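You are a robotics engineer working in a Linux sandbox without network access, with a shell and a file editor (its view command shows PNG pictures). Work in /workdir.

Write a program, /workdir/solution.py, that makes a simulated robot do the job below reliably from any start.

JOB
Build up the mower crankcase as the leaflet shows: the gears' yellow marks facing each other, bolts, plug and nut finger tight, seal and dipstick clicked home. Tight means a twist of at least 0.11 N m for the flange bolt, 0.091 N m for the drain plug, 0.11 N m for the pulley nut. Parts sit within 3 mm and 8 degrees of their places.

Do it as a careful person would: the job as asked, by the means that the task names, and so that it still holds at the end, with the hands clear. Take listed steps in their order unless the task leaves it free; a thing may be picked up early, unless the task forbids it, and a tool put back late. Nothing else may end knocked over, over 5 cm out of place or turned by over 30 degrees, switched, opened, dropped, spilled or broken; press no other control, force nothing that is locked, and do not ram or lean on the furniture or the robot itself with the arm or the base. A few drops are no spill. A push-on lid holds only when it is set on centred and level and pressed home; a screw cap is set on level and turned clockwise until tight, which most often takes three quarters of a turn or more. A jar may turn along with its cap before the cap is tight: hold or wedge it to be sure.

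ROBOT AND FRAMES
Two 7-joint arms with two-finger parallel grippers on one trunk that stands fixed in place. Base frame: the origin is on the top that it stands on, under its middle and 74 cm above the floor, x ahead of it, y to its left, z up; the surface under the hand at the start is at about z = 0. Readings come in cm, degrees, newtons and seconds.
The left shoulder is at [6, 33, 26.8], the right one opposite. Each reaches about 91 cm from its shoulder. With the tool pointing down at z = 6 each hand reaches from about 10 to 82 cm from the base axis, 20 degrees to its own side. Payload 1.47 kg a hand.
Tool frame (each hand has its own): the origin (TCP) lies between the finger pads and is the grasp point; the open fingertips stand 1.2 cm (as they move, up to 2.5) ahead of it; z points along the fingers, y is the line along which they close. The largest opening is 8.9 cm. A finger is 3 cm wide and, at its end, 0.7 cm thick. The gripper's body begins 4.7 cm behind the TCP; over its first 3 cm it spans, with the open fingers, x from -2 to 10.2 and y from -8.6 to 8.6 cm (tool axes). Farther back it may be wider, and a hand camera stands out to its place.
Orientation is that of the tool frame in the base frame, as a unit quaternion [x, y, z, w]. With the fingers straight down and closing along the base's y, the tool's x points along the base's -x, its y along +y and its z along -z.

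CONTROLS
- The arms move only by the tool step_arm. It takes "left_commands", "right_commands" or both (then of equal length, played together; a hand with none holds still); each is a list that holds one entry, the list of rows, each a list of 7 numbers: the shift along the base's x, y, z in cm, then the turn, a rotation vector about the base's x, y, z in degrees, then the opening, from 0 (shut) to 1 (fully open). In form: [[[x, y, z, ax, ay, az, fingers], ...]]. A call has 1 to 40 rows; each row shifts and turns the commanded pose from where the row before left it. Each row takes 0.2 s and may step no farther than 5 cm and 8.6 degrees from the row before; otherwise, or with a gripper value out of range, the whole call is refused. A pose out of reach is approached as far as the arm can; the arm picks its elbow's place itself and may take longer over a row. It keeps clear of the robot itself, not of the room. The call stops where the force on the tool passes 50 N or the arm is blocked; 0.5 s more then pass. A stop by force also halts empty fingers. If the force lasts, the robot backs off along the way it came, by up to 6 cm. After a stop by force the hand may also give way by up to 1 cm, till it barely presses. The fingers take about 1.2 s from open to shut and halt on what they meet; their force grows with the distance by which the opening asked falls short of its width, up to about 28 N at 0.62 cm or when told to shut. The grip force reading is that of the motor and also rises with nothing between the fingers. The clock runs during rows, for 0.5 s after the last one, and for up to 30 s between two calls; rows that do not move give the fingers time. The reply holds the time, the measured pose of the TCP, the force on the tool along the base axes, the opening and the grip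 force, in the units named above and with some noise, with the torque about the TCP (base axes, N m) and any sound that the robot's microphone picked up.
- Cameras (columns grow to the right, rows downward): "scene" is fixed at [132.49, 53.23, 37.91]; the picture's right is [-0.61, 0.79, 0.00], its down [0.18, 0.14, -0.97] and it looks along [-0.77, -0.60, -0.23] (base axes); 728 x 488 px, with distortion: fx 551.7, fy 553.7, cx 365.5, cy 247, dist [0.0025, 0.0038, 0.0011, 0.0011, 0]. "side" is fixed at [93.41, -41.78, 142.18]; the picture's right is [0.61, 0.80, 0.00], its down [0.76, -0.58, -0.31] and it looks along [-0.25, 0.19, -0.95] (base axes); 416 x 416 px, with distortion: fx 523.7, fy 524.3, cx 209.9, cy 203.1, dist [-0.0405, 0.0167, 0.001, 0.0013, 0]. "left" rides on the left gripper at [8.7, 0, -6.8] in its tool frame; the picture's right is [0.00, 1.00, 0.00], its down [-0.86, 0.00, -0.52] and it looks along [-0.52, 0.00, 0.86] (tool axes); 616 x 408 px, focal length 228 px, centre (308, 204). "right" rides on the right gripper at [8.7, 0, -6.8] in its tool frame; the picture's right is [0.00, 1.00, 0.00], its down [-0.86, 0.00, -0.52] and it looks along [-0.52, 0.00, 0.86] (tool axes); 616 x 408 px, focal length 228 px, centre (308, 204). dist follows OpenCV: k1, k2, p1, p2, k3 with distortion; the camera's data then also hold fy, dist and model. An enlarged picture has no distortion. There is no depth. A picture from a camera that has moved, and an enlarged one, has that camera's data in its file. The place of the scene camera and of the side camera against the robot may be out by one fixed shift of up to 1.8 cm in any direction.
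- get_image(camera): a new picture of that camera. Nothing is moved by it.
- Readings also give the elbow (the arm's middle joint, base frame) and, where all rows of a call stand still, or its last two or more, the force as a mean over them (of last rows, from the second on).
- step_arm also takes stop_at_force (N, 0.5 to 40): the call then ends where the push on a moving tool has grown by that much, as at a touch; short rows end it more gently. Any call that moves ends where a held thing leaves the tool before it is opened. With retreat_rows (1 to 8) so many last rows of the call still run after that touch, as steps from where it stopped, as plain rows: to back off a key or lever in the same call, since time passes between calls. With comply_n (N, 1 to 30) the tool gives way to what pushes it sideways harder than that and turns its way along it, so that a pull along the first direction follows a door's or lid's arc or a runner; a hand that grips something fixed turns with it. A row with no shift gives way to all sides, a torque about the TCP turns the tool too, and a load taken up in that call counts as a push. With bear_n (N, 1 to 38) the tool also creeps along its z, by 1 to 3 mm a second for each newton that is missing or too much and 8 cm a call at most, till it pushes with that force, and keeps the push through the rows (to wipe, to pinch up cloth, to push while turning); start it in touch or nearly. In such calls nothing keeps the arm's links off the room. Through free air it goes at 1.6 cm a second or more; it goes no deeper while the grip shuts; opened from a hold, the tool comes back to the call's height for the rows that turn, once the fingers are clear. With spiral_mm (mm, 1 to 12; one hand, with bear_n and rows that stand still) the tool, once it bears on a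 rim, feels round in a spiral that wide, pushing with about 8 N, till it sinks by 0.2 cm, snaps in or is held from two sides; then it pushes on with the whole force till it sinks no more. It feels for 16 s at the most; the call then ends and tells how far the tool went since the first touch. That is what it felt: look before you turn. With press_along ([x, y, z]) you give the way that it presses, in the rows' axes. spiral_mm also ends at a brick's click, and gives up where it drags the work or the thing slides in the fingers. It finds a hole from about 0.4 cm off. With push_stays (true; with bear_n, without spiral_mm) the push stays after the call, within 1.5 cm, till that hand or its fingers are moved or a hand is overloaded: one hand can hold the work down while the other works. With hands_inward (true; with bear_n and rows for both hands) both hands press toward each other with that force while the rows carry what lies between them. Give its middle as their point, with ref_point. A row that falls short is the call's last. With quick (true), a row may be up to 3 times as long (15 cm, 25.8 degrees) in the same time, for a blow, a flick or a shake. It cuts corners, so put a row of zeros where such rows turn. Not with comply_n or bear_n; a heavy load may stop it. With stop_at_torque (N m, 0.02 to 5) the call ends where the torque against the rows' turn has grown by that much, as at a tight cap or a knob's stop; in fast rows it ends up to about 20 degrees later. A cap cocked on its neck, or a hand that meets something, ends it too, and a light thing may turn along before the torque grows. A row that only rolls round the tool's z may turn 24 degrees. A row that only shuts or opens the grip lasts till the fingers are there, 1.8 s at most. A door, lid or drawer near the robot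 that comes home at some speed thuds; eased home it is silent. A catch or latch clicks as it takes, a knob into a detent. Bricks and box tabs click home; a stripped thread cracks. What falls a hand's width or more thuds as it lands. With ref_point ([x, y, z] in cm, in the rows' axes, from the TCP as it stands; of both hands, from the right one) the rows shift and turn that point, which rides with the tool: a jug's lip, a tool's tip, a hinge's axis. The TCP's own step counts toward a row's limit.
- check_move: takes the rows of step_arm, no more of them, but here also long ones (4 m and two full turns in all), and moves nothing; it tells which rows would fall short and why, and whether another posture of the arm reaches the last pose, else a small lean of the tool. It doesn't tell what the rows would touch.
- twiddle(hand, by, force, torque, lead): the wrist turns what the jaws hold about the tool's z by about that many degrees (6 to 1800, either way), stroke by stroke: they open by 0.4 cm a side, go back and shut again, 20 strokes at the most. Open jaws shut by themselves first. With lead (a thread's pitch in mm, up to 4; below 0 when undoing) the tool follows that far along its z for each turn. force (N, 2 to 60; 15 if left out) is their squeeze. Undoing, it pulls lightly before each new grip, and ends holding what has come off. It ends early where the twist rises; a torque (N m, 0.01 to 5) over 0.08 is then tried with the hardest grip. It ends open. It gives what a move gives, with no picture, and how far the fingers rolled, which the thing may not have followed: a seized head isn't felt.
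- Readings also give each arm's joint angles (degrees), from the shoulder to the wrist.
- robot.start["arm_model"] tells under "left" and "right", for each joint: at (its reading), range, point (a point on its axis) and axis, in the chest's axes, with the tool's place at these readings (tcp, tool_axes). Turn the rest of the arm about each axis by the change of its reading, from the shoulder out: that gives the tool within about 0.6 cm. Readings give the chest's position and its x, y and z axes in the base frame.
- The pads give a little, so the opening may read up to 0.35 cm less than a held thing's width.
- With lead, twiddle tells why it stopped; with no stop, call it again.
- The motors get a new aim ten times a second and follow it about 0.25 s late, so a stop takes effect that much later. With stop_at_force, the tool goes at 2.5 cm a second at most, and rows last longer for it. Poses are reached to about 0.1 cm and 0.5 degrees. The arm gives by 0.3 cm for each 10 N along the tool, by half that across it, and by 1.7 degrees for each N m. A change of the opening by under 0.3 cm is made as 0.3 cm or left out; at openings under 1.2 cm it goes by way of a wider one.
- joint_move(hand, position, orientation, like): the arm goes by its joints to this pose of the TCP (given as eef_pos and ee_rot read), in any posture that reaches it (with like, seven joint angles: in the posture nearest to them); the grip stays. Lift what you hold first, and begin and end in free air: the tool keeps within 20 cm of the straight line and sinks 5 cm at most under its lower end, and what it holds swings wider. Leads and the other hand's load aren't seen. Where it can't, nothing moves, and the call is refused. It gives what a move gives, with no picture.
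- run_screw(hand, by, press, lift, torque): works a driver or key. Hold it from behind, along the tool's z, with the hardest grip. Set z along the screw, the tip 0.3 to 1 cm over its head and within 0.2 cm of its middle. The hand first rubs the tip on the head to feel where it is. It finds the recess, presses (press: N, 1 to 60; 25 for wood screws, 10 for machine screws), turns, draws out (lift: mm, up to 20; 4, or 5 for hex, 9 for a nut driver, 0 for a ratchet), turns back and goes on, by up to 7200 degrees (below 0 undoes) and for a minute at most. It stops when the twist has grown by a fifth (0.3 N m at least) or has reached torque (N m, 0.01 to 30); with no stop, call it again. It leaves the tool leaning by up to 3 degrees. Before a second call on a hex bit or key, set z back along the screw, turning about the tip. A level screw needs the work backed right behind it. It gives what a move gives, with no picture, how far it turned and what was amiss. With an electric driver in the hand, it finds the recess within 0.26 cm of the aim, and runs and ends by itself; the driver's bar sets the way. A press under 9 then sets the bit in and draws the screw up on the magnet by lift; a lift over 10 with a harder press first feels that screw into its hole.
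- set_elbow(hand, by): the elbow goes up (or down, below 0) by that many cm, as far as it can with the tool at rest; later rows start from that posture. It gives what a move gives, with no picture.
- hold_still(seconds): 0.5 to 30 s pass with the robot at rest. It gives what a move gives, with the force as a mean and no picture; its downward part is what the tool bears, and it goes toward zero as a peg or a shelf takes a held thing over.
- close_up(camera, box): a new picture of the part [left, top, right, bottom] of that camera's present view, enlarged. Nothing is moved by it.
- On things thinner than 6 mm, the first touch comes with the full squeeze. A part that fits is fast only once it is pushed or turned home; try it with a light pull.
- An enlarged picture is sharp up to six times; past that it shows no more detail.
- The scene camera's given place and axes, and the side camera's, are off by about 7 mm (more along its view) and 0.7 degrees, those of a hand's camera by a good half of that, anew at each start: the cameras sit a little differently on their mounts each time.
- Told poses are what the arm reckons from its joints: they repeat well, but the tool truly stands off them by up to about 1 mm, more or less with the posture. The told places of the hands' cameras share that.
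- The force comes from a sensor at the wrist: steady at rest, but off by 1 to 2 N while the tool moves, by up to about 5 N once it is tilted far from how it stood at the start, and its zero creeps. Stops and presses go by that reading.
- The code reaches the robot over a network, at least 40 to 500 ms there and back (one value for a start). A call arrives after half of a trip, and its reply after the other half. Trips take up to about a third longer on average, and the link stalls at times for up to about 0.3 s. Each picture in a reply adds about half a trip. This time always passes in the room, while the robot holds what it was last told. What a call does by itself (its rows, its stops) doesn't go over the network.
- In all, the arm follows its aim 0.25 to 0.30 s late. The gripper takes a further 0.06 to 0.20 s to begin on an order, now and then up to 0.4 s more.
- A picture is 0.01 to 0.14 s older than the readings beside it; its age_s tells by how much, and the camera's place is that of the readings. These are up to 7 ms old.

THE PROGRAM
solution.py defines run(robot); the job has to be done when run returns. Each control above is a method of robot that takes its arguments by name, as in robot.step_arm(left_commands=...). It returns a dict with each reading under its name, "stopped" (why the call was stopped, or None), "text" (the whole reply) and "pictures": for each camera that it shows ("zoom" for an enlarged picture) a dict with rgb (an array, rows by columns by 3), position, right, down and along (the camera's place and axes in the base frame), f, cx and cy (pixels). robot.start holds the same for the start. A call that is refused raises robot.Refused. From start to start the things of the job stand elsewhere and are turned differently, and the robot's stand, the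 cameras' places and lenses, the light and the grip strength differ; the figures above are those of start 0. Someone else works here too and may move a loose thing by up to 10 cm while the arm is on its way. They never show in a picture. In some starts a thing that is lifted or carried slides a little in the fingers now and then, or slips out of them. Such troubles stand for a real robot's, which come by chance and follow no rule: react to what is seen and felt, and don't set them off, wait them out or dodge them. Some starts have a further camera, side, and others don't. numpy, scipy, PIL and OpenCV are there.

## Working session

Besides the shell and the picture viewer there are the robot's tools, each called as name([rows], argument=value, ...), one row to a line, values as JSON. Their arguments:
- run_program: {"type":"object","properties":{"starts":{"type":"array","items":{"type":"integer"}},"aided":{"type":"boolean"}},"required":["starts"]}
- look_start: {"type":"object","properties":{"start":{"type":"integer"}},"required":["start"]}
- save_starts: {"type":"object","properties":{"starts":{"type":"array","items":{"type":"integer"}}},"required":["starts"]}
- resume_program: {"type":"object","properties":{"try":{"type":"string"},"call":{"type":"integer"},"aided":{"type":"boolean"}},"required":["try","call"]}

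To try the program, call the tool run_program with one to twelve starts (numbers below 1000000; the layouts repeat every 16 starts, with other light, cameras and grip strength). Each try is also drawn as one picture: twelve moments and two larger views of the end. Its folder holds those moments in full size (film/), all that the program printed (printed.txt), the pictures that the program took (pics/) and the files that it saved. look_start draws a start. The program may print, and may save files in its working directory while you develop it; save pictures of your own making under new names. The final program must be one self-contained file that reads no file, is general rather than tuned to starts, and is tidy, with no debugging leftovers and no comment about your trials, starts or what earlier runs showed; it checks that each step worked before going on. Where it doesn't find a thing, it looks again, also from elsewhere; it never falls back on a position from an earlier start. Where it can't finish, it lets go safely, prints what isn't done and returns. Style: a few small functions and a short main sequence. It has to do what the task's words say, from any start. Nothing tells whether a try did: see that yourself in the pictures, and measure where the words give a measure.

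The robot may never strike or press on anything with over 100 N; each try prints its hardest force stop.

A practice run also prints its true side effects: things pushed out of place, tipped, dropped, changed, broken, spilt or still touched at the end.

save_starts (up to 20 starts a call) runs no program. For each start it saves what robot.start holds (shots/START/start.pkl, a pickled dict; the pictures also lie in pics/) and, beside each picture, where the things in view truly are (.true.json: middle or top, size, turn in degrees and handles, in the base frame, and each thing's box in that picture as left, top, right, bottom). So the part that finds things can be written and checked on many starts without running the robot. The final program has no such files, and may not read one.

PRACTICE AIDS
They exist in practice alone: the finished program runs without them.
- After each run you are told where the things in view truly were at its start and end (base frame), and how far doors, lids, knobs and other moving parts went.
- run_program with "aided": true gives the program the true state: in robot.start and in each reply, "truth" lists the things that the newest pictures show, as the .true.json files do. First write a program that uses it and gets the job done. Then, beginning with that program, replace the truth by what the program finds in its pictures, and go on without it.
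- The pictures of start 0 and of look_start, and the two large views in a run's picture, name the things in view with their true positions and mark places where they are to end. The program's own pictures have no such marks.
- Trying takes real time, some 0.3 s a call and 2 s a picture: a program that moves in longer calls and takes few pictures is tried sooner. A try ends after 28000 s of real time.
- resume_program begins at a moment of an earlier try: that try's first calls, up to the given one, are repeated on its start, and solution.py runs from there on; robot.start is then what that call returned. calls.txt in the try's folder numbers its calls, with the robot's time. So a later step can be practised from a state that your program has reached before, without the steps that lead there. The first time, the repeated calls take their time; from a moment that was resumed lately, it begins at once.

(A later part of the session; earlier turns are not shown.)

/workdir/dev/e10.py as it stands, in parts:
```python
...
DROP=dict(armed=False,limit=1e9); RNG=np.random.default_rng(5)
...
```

```bash
cd /workdir; cat > /tmp/g.sh <<'EOF'
grep -E "^(STEP|GAVE|FAIL| DROP| FALLEN| EXAMINE| SHOVE | LAY| inspect| pick| PRESS )" /workdir/runs/$1/out.txt | sed 's/  */ /g; s/np.float64//; s/array//; s/; trying again//; s/\[ /[/g; s/ in part.*width/ w/' | cut -c1-${2:-140}
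EOF
for s in 1 4; do echo == $s; sh /tmp/g.sh 026_start$s; done
```

```text
== 1
STEP 0 crank gear call 59 t 84.4
 inspect crank gear [63.33 -25.46 0.68 2.9 -167.7 15.2 ] -> ('crank gear', ([63.16, -25.44, 0.98, 0. , -144.91, 14.17]), (0.62))
 pick crank gear right tool [63.16 -25.44 4.55 180. 35.09 44.17] w 2.90 opening 4.30 cost 0.00 j [8. 34. 0. 102. 0. 44. -37.]
 DROP crank gear [10.02 -33.61 20.16 99.9 -89.93 163.06]
FAIL the crank gear was dropped 
 FALLEN crank gear None
 inspect crank gear [57.61 -25.48 3.06 176.26 -20.16 -67. ] -> ('crank gear', ([57.59, -25.41, 2.82, 180. , -16.69, 68.08]), 0.75)
 pick crank gear right tool [57.59 -25.41 4.46 180. -16.69 23.08] w 3.90 opening 5.30 cost 0.00 j [8. 25. 0. 117. 0. 38. -15.]
 EXAMINE crank gear (([-0.05, -0.01, -0.02, 1.11, -2.29, 0.23]), 0.6, 'misfit', 0.18, True)
STEP 1 camshaft call 169 t 306.9
 inspect camshaft [58.99 -14.99 1.17 0.4 -37.33 0.11] -> ('camshaft', ([58.97, -14.97, 1.32, 0. , 149.13, 0.01]), (0.79))
 pick camshaft right tool [58.97 -14.97 8.01 180. -30.87 45.01] w 1.40 opening 2.80 cost 0.00 j [19. 27. 0. 106. 0. 47. -26.]
 DROP camshaft [9.96 -29. 20.51 99.88 -89.72 170.48]
FAIL the camshaft was dropped 
 FALLEN camshaft None
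 inspect camshaft [59.23 -25.6 5.58 142.11 86.52 50. ] -> ('camshaft', ([59.42, -21.68, 1.37, 39.61, -93.26, -142.35]), (0.66))
 pick camshaft right tool [59.18 -25.94 6.53 140.39 86.74 -37.67] w 1.40 opening 2.80 cost 0.00 j [-6. 29. 0. 111. 51. 55. 3.]
 EXAMINE camshaft (([0.03, -0.03, 0.02, 0.24, -84.01, -3.56]), 0.78, 'misfit', 0.17, True)
 EXAMINE crank gear (([-0.07, -0.08, 0.01, 0.64, -33.64, 2.4 ]), 0.65, 'misfit', 0.36, True)
STEP 2 governor gear call 277 t 490.1
 inspect governor gear [63.15 -6.68 1.35 3.5 116.62 3.43] -> ('governor gear', ([63.16, -6.66, 0.99, 0. , 86.35, 3.56]), (0.73))
 pick governor gear right tool [63.16 -6.66 3.64 180. -93.65 26.06] w 3.90 opening 5.30 cost 0.00 j [25. 44. 0. 86. 0. 50. -1.]
FAIL the governor gear slipped out of the fingers 
 FALLEN governor gear None
 inspect governor gear [63.1 -6.63 2.58 165.77 -71.31 93.2 ] -> ('governor gear', ([63.13, -6.68, 1.02, 0. , 92.75, 3.86]), (0.73))
 pick governor gear right tool [63.13 -6.68 3.66 180. -87.25 3.86] w 3.90 opening 5.30 cost 0.00 j [25. 44. 0. 86. 0. 50. 21.]
 DROP governor gear [2.5 -28.8 20.11 99.82 -89.79 89.09]
FAIL the governor gear was dropped 
 FALLEN governor gear None
 inspect governor gear [52.07 -21.66 2.64 163.92 142.41 -43.65] -> ('governor gear', ([51.96, -21.56, 2.43, 180. , -24.23, -178.38]), (0.73)
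 pick governor gear right tool [51.96 -21.56 4.07 180. -24.23 24.12] w 3.90 opening 5.30 cost 0.00 j [14. 18. 0. 128. 0. 34. -10.]
 EXAMINE governor gear (([-0.06, -0.1 , -0. , 0.21, 142.38, -0.1 ]), 0.78, 'misfit', 0.4, True)
STEP 3 governor spool call 431 t 770.8
 inspect governor spool [46.07 -29.59 0.54 1.94 -92.49 0.1 ] -> ('governor spool', ([45.96, -29.46, 1.06, 0. , 116.04, 0.36]), (0.74))
 pick governor spool right tool [45.96 -29.46 4.05 180. -63.96 0.36] w 1.24 opening 2.14 cost 0.00 j [5. 8. 0. 143. 0. 29. 5.]
 EXAMINE governor spool (([0.03, -0.06, 0.01, 0.22, -3.99, 0.11]), 0.79, 'misfit', 0.25, True)
STEP 4 thrust washer call 476 t 831.8
 inspect thrust washer [54.55 -6.54 1.96 3.35 63.37 -0.01] -> ('thrust washer', ([54.48, -6.48, 1.94, 0. , 175.3 , 0.19]), (0.8))
 pick thrust washer right tool [54.48 -6.48 4.08 180. -4.7 15.19] w 3.40 opening 4.30 cost 0.00 j [29. 30. 0. 109. 0. 41. 13.]
 DROP thrust washer [2.45 -27. 3.21 2.05 -5.48 -15.25]
FAIL the thrust washer was dropped 
 FALLEN thrust washer None
 inspect thrust washer [52.09 -17.17 1.08 1.46 -175.83 0.01] -> ('thrust washer', ([52.12, -17.12, 1.06, 0. , -151.14, -134.94]), (0.86))
 pick thrust washer right tool [52.12 -17.12 3.35 180. 28.86 15.06] w 3.40 opening 4.80 cost 0.30 j [19. 21. 0. 125. 0. 34. 4.]
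FAIL the fingers closed to 0.00 cm on the thrust washer 
 FALLEN thrust washer None
 inspect thrust washer [52.38 -17.14 1.11 0.67 130.23 0.03] -> ('thrust washer', ([52.26, -17.09, 0.99, 0. , 167.89, 0.05]), (0.87))
 pick thrust washer right tool [52.26 -17.09 3.43 180. -12.11 60.05] w 3.40 opening 4.80 cost 0.60 j [19. 22. 0. 124. 0. 34. -41.]
FAIL the fingers closed to 0.00 cm on the thrust washer 
 inspect thrust washer [52.23 -17.17 0.97 0.92 -134.99 0.05] -> ('thrust washer', ([53.51, -17.65, 1.02, 0. , -165.87, 135.19]), (0.86))
 pick thrust washer right tool [53.51 -17.65 3.31 180. 14.13 15.19] w 3.40 opening 4.80 cost 0.30 j [18. 23. 0. 122. 0. 35. 3.]
FAIL the fingers closed to 0.00 cm on the thrust washer 
 inspect thrust washer [53.52 -17.63 0.99 0.93 -178.38 135.19] -> ('thrust washer', ([53.64, -17.84, 1.02, 0. , -178.15, 0.06]), (0.86))
 pick thrust washer right tool [53.64 -17.84 3.31 180. 1.85 60.06] w 3.40 opening 4.80 cost 0.30 j [18. 23. 0. 122. 0. 35. -42.]
 EXAMINE thrust washer (([-0. , -0.04, -0.06, 3.25, 135.78, -0.05]), 0.61, 'misfit', 0.46, True)
STEP 5 bearing call 647 t 1092.4
 inspect bearing [54.91 -30.88 0.79 6.92 53.26 -0.02] -> ('bearing', ([54.98, -30.78, 1.05, 0. , 111.62, 0.16]), (0.45))
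 pick bearing right tool [54.98 -30.78 4.03 180. -68.38 15.16] w 4.00 opening 5.40 cost 0.00 j [3. 21. 0. 124. 0. 35. -13.]
 DROP bearing [-0.01 -11.93 20.5 5.39 87.79 59.93]
FAIL the bearing was dropped 
 FALLEN bearing None
 inspect bearing [34.22 20.71 3.02 97. 17.65 -163.67] -> ('bearing', ([34.76, 19.49, 3.97, 88.53, 179.93, -177.64]), 0.64)
 pick bearing right tool [34.21 19.5 6.59 180. -91.29 89.93] w 1.20 opening 2.60 cost 1.66 j [62. 35. 0. 96. 0. 49. -28.]
FAIL the fingers closed to 0.00 cm on the bearing 
 FALLEN bearing None
 inspect bearing [33.99 20.5 2.7 96.81 29.44 -150.72] -> ('bearing', ([34.71, 19.46, 3.99, 89.73, 179.99, -169.03]), 0.59)
 pick bearing left tool [34.12 19.46 6.86 180. 89.85 -90.01] w 1.20 opening 2.60 cost 1.77 j [26. -12. 0. 160. -0. 32. -64.]
FAIL the fingers closed to 0.00 cm on the bearing 
 inspect bearing [34.66 19.49 3.98 90.66 179.92 -4.65] -> ('bearing', ([34.66, 19.07, 3.39, 91.58, -179.15, -1.37]), 0.54)
 pick bearing left tool [34.02 18.54 6.44 168. 90.85 -89.15] w 1.20 opening 2.10 cost 1.86 j [32. -6. 0. 154. -16. 40. -44.]
FAIL the fingers closed to 0.00 cm on the bearing 
 inspect bearing [33.48 19.04 3.36 89.47 0.05 -5.53] -> ('bearing', ([34.66, 18.99, 3.26, 90.93, 179.99, -3.96]), 0.67)
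 pick bearing right tool [34.03 18.59 6.11 180. -87.8 89.99] w 1.20 opening 2.10 cost 1.90 j [61. 34. 0. 99. 0. 47. -29.]
FAIL the bearing is not where it was seen 
 FALLEN bearing None
 inspect bearing [34.08 20.77 2.7 96.57 17.62 -164.73] -> ('bearing', ([34.75, 19.5 , 3.97, 89.26, -179.85, -171.94]), 0.64)
 pick bearing right tool [34.17 20.3 7.34 180. -89.56 90.15] w 1.20 opening 2.60 cost 1.98 j [62. 35. 0. 94. 0. 51. -28.]
FAIL the fingers closed to 0.00 cm on the bearing 
 inspect bearing [34.94 19.46 3.97 89.03 -179.01 -172.97] -> ('bearing', ([34.69, 19.22, 4.3 , 89.96, 179.95, 176.5 ]), 0.65)
 pick bearing right tool [34.09 19.22 7.68 180. -90.06 89.95] w 1.20 opening 2.60 cost 1.85 j [62. 33. 0. 97. 0. 50. -28.]
FAIL the fingers closed to 0.00 cm on the bearing 
 inspect bearing [34.95 19.11 4.31 89.7 -178.79 -178.91] -> ('bearing', ([32.57, 17.59, 3.8 , 94.95, 0.2 , 179.81]), 0.62)
 pick bearing right tool [33.33 17.71 7.79 168. -89.8 90.2 ] w 1.20 opening 1.70 cost 2.14 j [64. 38. 0. 87. -6. 66. -24.]
FAIL the bearing is not where it was seen 
 FALLEN bearing None
 inspect bearing [38.75 25.39 3.14 89.42 -151.56 -151.89] -> None
GAVE UP Timeout()
== 4
STEP 0 crank gear call 59 t 92.0
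 inspect crank gear [62. -29.62 0.75 0.69 97. -0.44] -> ('crank gear', ([61.98, -29.55, 1.04, 0. , 171.11, -0.05]), (0.61))
 pick crank gear right tool [61.98 -29.55 4.61 180. -8.89 14.95] w 2.90 opening 4.30 cost 0.00 j [4. 31. 0. 106. -0. 43. -11.]
 DROP crank gear [-0.36 -12.63 19.14 7.39 -30.94 0.03]
FAIL the crank gear was dropped 
 FALLEN crank gear None
 inspect crank gear [49.31 -8.2 0.68 3.24 128.54 2.27] -> ('crank gear', ([49.19, -8.08, 1.08, 0. , 151.39, 2.16]), 0.68)
 pick crank gear left tool [49.19 -8.08 4.65 180. -28.61 -87.84] w 2.90 opening 4.30 cost 0.00 j [44. 37. 0. 96. 0. 47. -44.]
 EXAMINE crank gear (([-0.03, -0.07, 0.06, 0.85, -33.11, -0.46]), 0.61, 'misfit', 0.27, True)
STEP 1 camshaft call 153 t 294.4
 inspect camshaft [62.29 -20.93 0.98 0.44 -126. -111.28] -> ('camshaft', ([62.21, -20.96, 1.08, 0. , 150.62, -111.25]), (0.78))
 pick camshaft right tool [62.21 -20.96 7.78 180. -29.38 -66.25] w 1.40 opening 2.80 cost 0.00 j [12. 30. 0. 102. -0. 48. 78.]
 DROP camshaft [-2.52 3.23 12.02 3.27 48.75 -0.12]
FAIL the camshaft was dropped 
 FALLEN camshaft [-1.39 4.5 5.91]
 EXAMINE camshaft None
 FALLEN camshaft [-1.35 4.45 5.91]
 inspect camshaft [48.19 9.4 5.91 0. 0. 0. ] -> ('camshaft', ([50.18, 9.45, 11.18, 140.27, -171.9 , 173.49]), 0.65)
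 pick camshaft left tool [47.79 9.11 12.01 180. 38.85 -81.9 ] w 5.62 opening 7.02 cost 0.43 j [30. 10. 0. 123. 0. 46. -52.]
 LAY DOWN camshaft
 inspect camshaft [59.66 39.39 7.01 179.23 77.04 -101.08] -> ('camshaft', ([59.59, 39.47, 1.13, 0. , -172.07, 68.3 ]), (0.73))
 inspect seal [59.62 46.22 0.84 34.86 89.51 75.02] -> ('seal', ([59.51, 46.19, 0.86, 34.28, 90.11, 90.24]), (0.71))
 inspect pulley washer [54.54 37.97 1.37 2.36 21.92 -0.03] -> ('pulley washer', ([54.55, 37.99, 1.87, 0. , -142.46, 0.1 ]), (0.8))
 pick camshaft left tool [59.59 39.47 7.83 180. 7.93 -6.7 ] w 1.40 opening 2.80 cost 0.00 j [-7. 24. 0. 111. 0. 45. -14.]
 EXAMINE camshaft (([0.04, -0.05, 0.02, 0.15, 167.78, 0.75]), 0.78, 'misfit', 0.19, True)
 EXAMINE crank gear (([0.02, -0.02, -0. , 0.32, 23.64, -2.35]), 0.67, 'misfit', 0.1, True)
STEP 2 governor gear call 297 t 551.4
 inspect governor gear [61.98 -11.59 1.29 3.8 110.15 22.35] -> ('governor gear', ([62.02, -11.55, 1.05, 0. , -138.55, 22.41]), (0.73))
 pick governor gear right tool [62.02 -11.55 3.7 180. 41.45 22.41] w 3.90 opening 5.30 cost 0.00 j [21. 38. 0. 95. -0. 46. -1.]
 DROP governor gear [8.37 -13.78 12.56 14.66 37.06 -88.87]
FAIL the governor gear was dropped 
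 FALLEN governor gear None
 inspect governor gear [59.57 -9. 2.38 177.87 -114.23 -156.3 ] -> ('governor gear', ([59.58, -9.02, 0.98, 0. , -140.03, 23.7 ]), (0.72))
 pick governor gear right tool [59.58 -9.02 3.63 180. 39.97 1.2 ] w 3.90 opening 5.30 cost 0.00 j [24. 36. 0. 99. -0. 44. 23.]
 EXAMINE governor gear (([0.01, -0.01, 0.01, 0.12, 57.41, -0.03]), 0.78, 'misfit', 0.04, True)
STEP 3 governor spool call 387 t 715.2
 inspect governor spool [52.15 -20.86 2.33 175.41 149.5 -179.99] -> ('governor spool', ([51.89, -20.63, 1.02, 0. , 88.65, 0.25]), (0.75))
 pick governor spool right tool [51.89 -20.63 4.01 180. -91.35 0.25] w 1.24 opening 2.64 cost 0.00 j [15. 19. 0. 127. -0. 34. 15.]
 EXAMINE governor spool (([-0.01, -0.04, 0.08, 0.18, -112.41, -0.06]), 0.75, 'misfit', 0.31, True)
STEP 4 thrust washer call 426 t 767.0
 inspect thrust washer [54.42 -11.64 1.61 1.4 33.39 -0.09] -> ('thrust washer', ([54.52, -11.56, 1.92, 0. , 161.54, 0.2 ]), (0.75))
 pick thrust washer right tool [54.52 -11.56 4.07 180. -18.46 15.2 ] w 3.40 opening 4.30 cost 0.00 j [24. 27. 0. 114. -0. 39. 9.]
 DROP thrust washer [3.43 -12.83 21. 10.22 -29.16 59.94]
FAIL the thrust washer was dropped 
 FALLEN thrust washer None
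 inspect thrust washer [52.81 -7.84 0.92 0.24 -168.86 -0. ] -> ('thrust washer', ([52.76, -7.8 , 1.04, 0. , -118.42, 0.1 ]), (0.83))
 pick thrust washer left tool [52.76 -7.8 3.33 180. 61.58 -89.9 ] w 3.40 opening 4.80 cost 0.30 j [41. 42. 0. 89. 0. 49. -49.]
FAIL the fingers closed to 0.00 cm on the thrust washer 
 FALLEN thrust washer None
 inspect thrust washer [53.29 -7.83 0.95 0.22 104.87 0. ] -> ('thrust washer', ([53.25, -7.83, 0.99, 0. , -137.03, -178.95]), (0.84))
 pick thrust washer left tool [53.25 -7.83 3.43 180. 42.97 -88.95] w 3.40 opening 4.80 cost 0.60 j [41. 43. 0. 88. 0. 49. -48.]
FAIL the fingers closed to 0.00 cm on the thrust washer 
 inspect thrust washer [53.28 -7.67 0.95 1.2 94.51 -178.96] -> ('thrust washer', ([53.97, -7.87, 0.98, 0. , -96.38, -178.93]), (0.83))
 pick thrust washer left tool [53.97 -7.87 3.42 180. 83.62 -88.93] w 3.40 opening 4.80 cost 0.60 j [40. 44. 0. 86. 0. 50. -49.]
FAIL the fingers closed to 0.00 cm on the thrust washer 
 inspect thrust washer [53.98 -7.8 0.92 1.37 89.8 -178.94] -> ('thrust washer', ([54.51, -7.84, 1.08, 0. , -102.31, -0.15]), (0.83))
 pick thrust washer left tool [54.51 -7.84 3.37 180. 77.69 -90.15] w 3.40 opening 4.80 cost 0.30 j [40. 45. 0. 84. 0. 51. -50.]
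FAIL the fingers closed to 0.00 cm on the thrust washer 
 FALLEN thrust washer None
 inspect thrust washer [55.25 -7.93 1.42 22.8 33.42 44.72] -> ('thrust washer', ([55.22, -7.92, 1.08, 0. , -126.37, 0.33]), (0.84))
 pick thrust washer left tool [55.22 -7.92 3.37 180. 53.63 -89.67] w 3.40 opening 4.80 cost 0.30 j [40. 46. 0. 82. 0. 51. -50.]
FAIL the fingers closed to 0.00 cm on the thrust washer 
 inspect thrust washer [55.21 -7.87 1.02 1.33 98.03 0.33] -> ('thrust washer', ([55.53, -7.93, 1. , 0. , -141.7 , 149.98]), (0.85))
 pick thrust washer left tool [55.53 -7.93 3.29 180. 38.3 -90.02] w 3.40 opening 4.80 cost 0.30 j [40. 47. 0. 81. 0. 52. -50.]
FAIL the fingers closed to 0.00 cm on the thrust washer 
 inspect thrust washer [55.52 -7.85 0.97 1.15 103.34 150.01] -> ('thrust washer', ([55.97, -7.92, 1.06, 0. , -171.17, 165.06]), (0.85))
 pick thrust washer left tool [55.97 -7.92 3.35 180. 8.83 -89.94] w 3.40 opening 4.80 cost 0.30 j [39. 47. 0. 80. 0. 52. -51.]
FAIL the fingers closed to 0.00 cm on the thrust washer 
 FALLEN thrust washer None
 inspect thrust washer [56.67 -7.93 0.79 1.39 -139.45 0. ] -> ('thrust washer', ([56.64, -7.92, 1.05, 0. , -132.07, 0.13]), (0.85))
 pick thrust washer right tool [56.64 -7.92 3.34 180. 47.93 -74.87] w 3.40 opening 4.80 cost 0.30 j [26. 33. 0. 105. -0. 42. 101.]
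FAIL the fingers closed to 0.00 cm on the thrust washer 
 inspect thrust washer [56.65 -7.86 1.01 1.15 116.64 0.14] -> ('thrust washer', ([57.52, -7.65, 0.99, 0. , 50.71, -0.04]), (0.85))
 pick thrust washer right tool [57.52 -7.65 3.44 180. -129.29 -45.04] w 3.40 opening 4.30 cost 0.60 j [26. 34. 0. 103. -0. 43. 71.]
FAIL the fingers closed to 0.00 cm on the thrust washer 
GAVE UP Timeout()
STEP 5 bearing call 753 t 1319.0
 inspect bearing [53.88 -28.61 1.18 8.06 7.66 -0.28] -> ('bearing', ([53.99, -28.54, 1.03, 0. , -34.3 , 0.01]), (0.45))
 pick bearing right tool [53.99 -28.54 4.02 180. 145.7 0.01] w 4.00 opening 5.40 cost 0.00 j [5. 20. 0. 126. -0. 34. 5.]
FAIL the bearing slipped out of the fingers 
 FALLEN bearing None
 inspect bearing [51.12 -8.06 2.43 54.76 12.66 14.93] -> ('bearing', ([51.48, -8.11, 1.03, 0. , -98.45, -179.94]), 0.72)
 pick bearing left tool [51.48 -8.11 4.02 180. 81.55 -89.94] w 4.00 opening 5.40 cost 0.00 j [42. 40. 0. 91. 0. 48. -48.]
 EXAMINE bearing (([0.01, 0.01, 3.21, 6.21, -49.37, 0.03]), 0.69, 'misfit', 12.82, True)
 PRESS (40,)
 EXAMINE bearing (([0.03, -0.05, -0.11, 0.15, 75.15, -0.02]), 0.63, 'misfit', 0.46, True)
```

```bash
cd /workdir && for s in 8 13; do echo == $s; sh /tmp/g.sh 026_start$s | sed -n '/^STEP 8/,$p'; grep "passed its limit" runs/026_start$s/out.txt | head -2 | cut -c1-260; done
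```

```text
== 8
STEP 8 gasket call 233 t 449.5
 inspect gasket [41.57 -27.55 1.89 0.29 164.74 179.97] -> ('gasket', ([41.59, -27.48, 1.97, 0. , 168.99, 0.05]), (0.72))
 DROP gasket [-5.94 -20.32 20.52 0.16 -0.18 -0.18]
FAIL the gasket was dropped 
 FALLEN gasket None
 inspect gasket [41.84 -25.61 1.87 0.3 109.73 174.61] -> ('gasket', ([41.91, -25.55, 1.99, 0. , -167.9 , 174.6 ]), (0.71))
 EXAMINE gasket (([0.07, 0.02, -0.02, 0.21, -53.64, -0.07]), 0.8, 'misfit', 0.25, True)
STEP 9 cover call 332 t 648.0
 inspect cover [33.83 32.88 1.01 0.51 23.64 74.92] -> ('cover', ([33.82, 32.9 , 1.05, 0. , -81.3 , 74.96]), (0.81))
 pick cover left tool [35.61 32.42 5.39 180. 98.7 74.96] w 4.40 opening 5.80 cost 0.00 j [1. -12. 0. 164. 0. 28. 76.]
 DROP cover [-10.83 22.89 19.35 0.14 44.57 -0.11]
FAIL the cover was dropped 
 FALLEN cover None
 inspect cover [38.6 22.6 0.98 0.46 -20.08 -0.25] -> ('cover', ([38.61, 22.64, 1.04, 0. , -11.12, -0.3 ]), (0.85))
 pick cover left tool [38.6 20.79 5.39 180. 168.88 -0.3 ] w 4.40 opening 5.80 cost 0.00 j [21. -3. 0. 154. 0. 29. 20.]
 EXAMINE cover (([0.05, -0.01, 0.02, 0.05, -19.9 , -0.09]), 0.84, 'misfit', 0.17, True)
STEP 10 bolt call 421 t 814.1
 inspect bolt? [51.86 15.91 0. 0. 0. 0. ] -> ('bolt', ([54.87, 15.54, 1.33, 78.34, 175.51, -111.28]), (0.49))
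 inspect dipstick [60.86 15.06 1.78 89.61 -152.59 -152.61] -> ('dipstick', ([60.89, 15.01, 2.04, 89.4 , -152.78, -150.88]), (0.67))
 pick bolt left tool [50.79 15.86 4.06 168. 175.51 -4.49] w 1.50 opening 2.90 cost 1.08 j [20. 26. 0. 114. 4. 52. 12.]
 LAY DOWN bolt
 inspect bolt [48.84 17.08 1.9 90.06 -178.54 -88.45] -> ('bolt', ([49.02, 17.04, 1.33, 78.46, -179.26, -105.98]), (0.48))
 pick bolt left tool [48.39 17.03 3.62 177.46 -179.26 0.74] w 0.76 opening 2.16 cost 0.52 j [20. 17. 0. 130. 2. 35. 20.]
 DROP bolt [4. 10.1 13.82 2.95 141.04 150.04]
FAIL the bolt was dropped 
 FALLEN bolt None
 inspect bolt? [49.63 30.49 0. 0. 0. 0. ] -> ('nut', ([49.63, 30.99, 1.04, 0. , -174.85, -2.01]), (0.64))
 inspect bolt? [52.93 10.5 0. 0. 0. 0. ] -> ('bolt', ([53.45, 10.32, 2.23, 0. , 146.71, 37.09]), (0.42))
 pick bolt left tool [53.18 11.62 6.82 168. -78.29 -78.29] w 1.78 opening 3.18 cost 0.91 j [22. 19. 0. 123. 19. 32. -72.]
 LAY DOWN bolt
 inspect bolt [47.4 17.08 1.07 12.62 -167.31 -37.1 ] -> ('bolt', ([47.32, 17.24, 1.38, 78.55, -157.62, -139.54]), (0.51))
 pick bolt left tool [46.74 17. 3.66 177.55 -157.62 22.38] w 0.76 opening 2.16 cost 0.52 j [21. 15. 0. 134. 3. 33. 41.]
 EXAMINE bolt (([0.03, -0.03, 0.1 , 0.19, 81.42, 28.61]), 0.76, 'misfit', 0.38, True)
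STEP 11 bolt call 606 t 1273.4
 inspect bolt? [63.99 14.75 0. 0. 0. 0. ] -> ('bolt', ([65.91, 14.08, 1.34, 77.21, 160.12, -142.87]), (0.48))
 inspect dipstick [60.87 15.09 1.74 89.73 -152.42 -152.28] -> ('dipstick', ([60.9 , 15.01, 1.94, 89.7 , -152.97, -148.82]), (0.67))
 pick bolt left tool [65.5 15.28 4.03 158.18 -93.28 -13.22] w 0.76 opening 1.26 cost 1.26 j [11. 41. 0. 92. 30. 48. -24.]
FAIL the fingers closed to 0.00 cm on the bolt 
 inspect bolt? [62.42 18.96 0. 0. 0. 0. ] -> ('bolt', ([62.34, 18.48, 1.21, 0. , 64.76, 60.44]), (0.64))
 inspect bolt [65.9 14.1 1.29 77.22 155.21 99.79] -> ('bolt', ([65.88, 14.1 , 1.31, 77.24, 155.3 , 98.4 ]), (0.52))
 pick bolt left tool [62.34 18.48 6.61 180. -115.24 0.44] w 1.30 opening 2.70 cost 0.00 j [14. 32. 0. 100. 0. 47. 15.]
 DROP bolt [-5.94 -2.7 13.53 10.03 30.62 -0.45]
FAIL the bolt was dropped 
 FALLEN bolt [-9.27 -1.51 8.3 ]
 inspect bolt [40.25 -1.5 8.3 0. 0. 0. ] -> ('bolt', ([42.8 , -1.38, 8.49, 75.09, -178.28, 143.66]), 0.54)
 pick bolt left tool [42.08 -0.42 11.21 158.69 -76.89 8.37] w 0.76 opening 1.26 cost 1.25 j [41. 6. 0. 136. 32. 23. 21.]
 EXAMINE bolt (([0.01, 0.05, 0.09, 0.15, 89.93, 55.54]), 0.7, 'misfit', 0.34, True)
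  #141 t=282 r step_arm[32] {'bear_n': 12, 'press_along': [0, 0, -1], 'comply_n': 2} call2<wring<leave<mend p=[43.76 -3.88 12.12] f=[0.4 0.5 0.9] g=1.01 j=[35. 11.  2.  5.] w=417 stops so far: 1, the hardest at 50 N stopped in row 26 (right hand): the force on
== 13
STEP 8 gasket call 185 t 340.4
 inspect gasket [41.56 -22.54 1.96 0.22 179.36 0.02] -> ('gasket', ([41.53, -22.53, 1.97, 0. , -157.42, 0.07]), (0.77))
 DROP gasket [-5.22 -17.75 20.68 0.11 -45.01 0.03]
FAIL the gasket was dropped 
 FALLEN gasket None
 inspect gasket [42.57 -18.22 1.92 0.33 150.48 172.5 ] -> ('gasket', ([42.59, -18.2 , 1.99, 0. , -153.11, 172.58]), (0.77))
FAIL no finger gets under the gasket 
 FALLEN gasket None
 inspect gasket [42.59 -18.21 1.93 0.46 154.15 172.51] -> ('gasket', ([42.56, -18.19, 1.98, 0. , -144.34, 172.59]), (0.78))
FAIL no finger gets under the gasket 
 inspect gasket [42.56 -18.19 1.98 0. -144.34 172.59] -> ('gasket', ([42.57, -18.2 , 1.95, 0. , -26.67, 172.61]), (0.77))
FAIL no finger gets under the gasket 
 inspect gasket [42.57 -18.2 1.95 0. -26.67 172.61] -> ('gasket', ([42.58, -18.23, 1.95, 0. , 37.08, 172.57]), (0.77))
FAIL no finger gets under the gasket 
 FALLEN gasket None
 inspect gasket [42.58 -18.27 1.93 0.61 156.44 172.59] -> ('gasket', ([42.56, -18.22, 1.97, 0. , -57.93, 172.59]), (0.78))
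FAIL no finger gets under the gasket 
 inspect gasket [42.56 -18.22 1.97 0. -57.93 172.59] -> ('gasket', ([42.56, -18.22, 1.94, 0. , 34.2 , 172.61]), (0.77))
FAIL no finger gets under the gasket 
 inspect gasket [42.56 -18.22 1.94 0. 34.2 172.61] -> ('gasket', ([42.56, -18.23, 1.95, 0. , 32.06, 172.59]), (0.77))
FAIL no finger gets under the gasket 
 FALLEN gasket None
 inspect gasket [42.56 -18.25 1.91 0.41 155.08 172.49] -> ('gasket', ([42.56, -18.2 , 1.95, 0. , 14.14, 172.63]), (0.77))
FAIL no finger gets under the gasket 
 inspect gasket [42.56 -18.2 1.95 0. 14.14 172.63] -> ('gasket', ([42.58, -18.22, 1.95, 0. , -53.92, 172.59]), (0.78))
FAIL no finger gets under the gasket 
 inspect gasket [42.58 -18.22 1.95 0. -53.92 172.59] -> ('gasket', ([42.58, -18.24, 1.97, 0. , -72.17, 172.57]), (0.77))
FAIL no finger gets under the gasket 
 FALLEN gasket None
GAVE UP Timeout()
STEP 9 cover call 434 t 808.1
 inspect cover [41.56 32.34 0.99 0.22 95.99 0. ] -> ('cover', ([41.53, 32.37, 1.04, 0. , -16.72, 0.02]), (0.82))
 pick cover left tool [41.53 30.52 5.39 180. 163.28 0.02] w 4.40 opening 5.80 cost 0.00 j [4. -1. 0. 152. 0. 29. 4.]
 DROP cover [-5.1 17.9 19.71 0.11 166.24 0.09]
FAIL the cover was dropped 
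 FALLEN cover None
 inspect cover [44.84 23.96 1.67 3.51 93.14 -3.02] -> ('cover', ([44.81, 23.96, 1.72, 3.83, 90.17, -2.99]), (0.82))
 inspect pulley [55.36 30.04 1.04 0.34 144.96 0.09] -> ('pulley', ([55.3 , 30.02, 1. , 0. , -66.51, -0.03]), (0.72))
 pick cover left tool [44.71 22.41 6.18 176.17 -89.83 -2.99] w 4.40 opening 5.80 cost 0.00 j [14. 4. 0. 144. 7. 31. 5.]
 EXAMINE cover (([0.06, -0.02, -0.12, 0.07, -142.91, -0.02]), 0.84, 'misfit', 0.47, True)
STEP 10 bolt call 527 t 968.1
 inspect bolt? [59.92 19.33 0. 0. 0. 0. ] -> ('bolt', ([60.12, 21.37, 1.37, 78.37, -94.46, -20.98]), (0.54))
 pick bolt left tool [60.07 20.71 3.74 180. -45.81 85.54] w 0.76 opening 1.26 cost 0.53 j [13. 31. 0. 108. 0. 41. 98.]
 DROP bolt [-1.91 14.28 14.99 6.02 -105.75 149.75]
FAIL the bolt was dropped 
 FALLEN bolt None
 inspect bolt? [62.45 23.95 0. 0. 0. 0. ] -> ('bolt', ([62.3 , 23.52, 1.23, 0. , 95.19, 1.11]), (0.64))
 pick bolt left tool [62.3 23.52 6.62 180. -84.81 1.11] w 1.30 opening 2.70 cost 0.00 j [10. 30. 0. 103. 0. 46. 11.]
 EXAMINE bolt (([0.01, -0.05, -0.02, 0.23, 101.71, 18.21]), 0.76, 'misfit', 0.13, True)
STEP 11 bolt call 638 t 1316.0
 inspect bolt? [60.24 11.4 0. 0. 0. 0. ] -> ('bolt', ([59. , 13.48, 1.35, 78.35, -57.37, 1.02]), (0.54))
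 inspect dipstick [58.12 15.01 1.63 85.96 129.18 129.01] -> ('dipstick', ([58.13, 14.97, 2.01, 90.41, 129.05, -49.15]), (0.68))
 pick bolt left tool [60.15 12.03 3.83 156. -147.37 32.63] w 3.79 opening 5.19 cost 1.00 j [15. 47. 0. 79. 18. 71. 39.]
 LAY DOWN bolt
 inspect bolt [41.39 24.35 1.45 80.37 175.73 -104.55] -> ('bolt', ([41.38, 24.37, 1.35, 78.58, 176.58, -91.08]), (0.47))
 pick bolt left tool [40.75 24.41 3.64 177.58 176.58 -3.42] w 0.76 opening 2.16 cost 0.52 j [14. 3. 0. 150. 1. 29. 10.]
 DROP bolt [-5.45 -0.78 13.99 9.62 -63.96 -149.95]
FAIL the bolt was dropped 
 FALLEN bolt [-7.21 0.15 8.26]
 inspect bolt [42.3 5.13 8.26 0. 0. 0. ] -> ('bolt', ([43.53, 4.17, 8.12, 66.69, 129.46, -172.53]), 0.57)
 pick bolt left tool [41. 7.25 11.14 168. 129.46 -50.54] w 1.50 opening 2.40 cost 0.91 j [38. 11. 0. 122. -3. 59. -11.]
 LAY DOWN bolt
 inspect bolt [43.9 24.47 1.36 78.42 179.03 -107.81] -> ('bolt', ([43.93, 24.48, 1.35, 78.39, 179.63, -89.52]), (0.44))
 pick bolt left tool [43.31 24.48 3.64 177.39 179.63 -0.37] w 0.76 opening 2.16 cost 0.52 j [13. 7. 0. 145. 1. 31. 11.]
 EXAMINE bolt (([-0.01, 0.02, -0.11, 0.25, -165.49, 26.93]), 0.74, 'misfit', 0.45, True)
  #114 t=217 l step_arm[32] {'bear_n': 12, 'press_along': [0, 0, -1], 'comply_n': 2} call2<wring<leave<deliver p=[43.52  0.95 12.04] f=[1.  0.2 0.8] g=0.99 j=[36. 12.  4. 26.] w=326 stops so far: 1, the hardest at 50 N stopped in row 32 (left hand): the force 
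```

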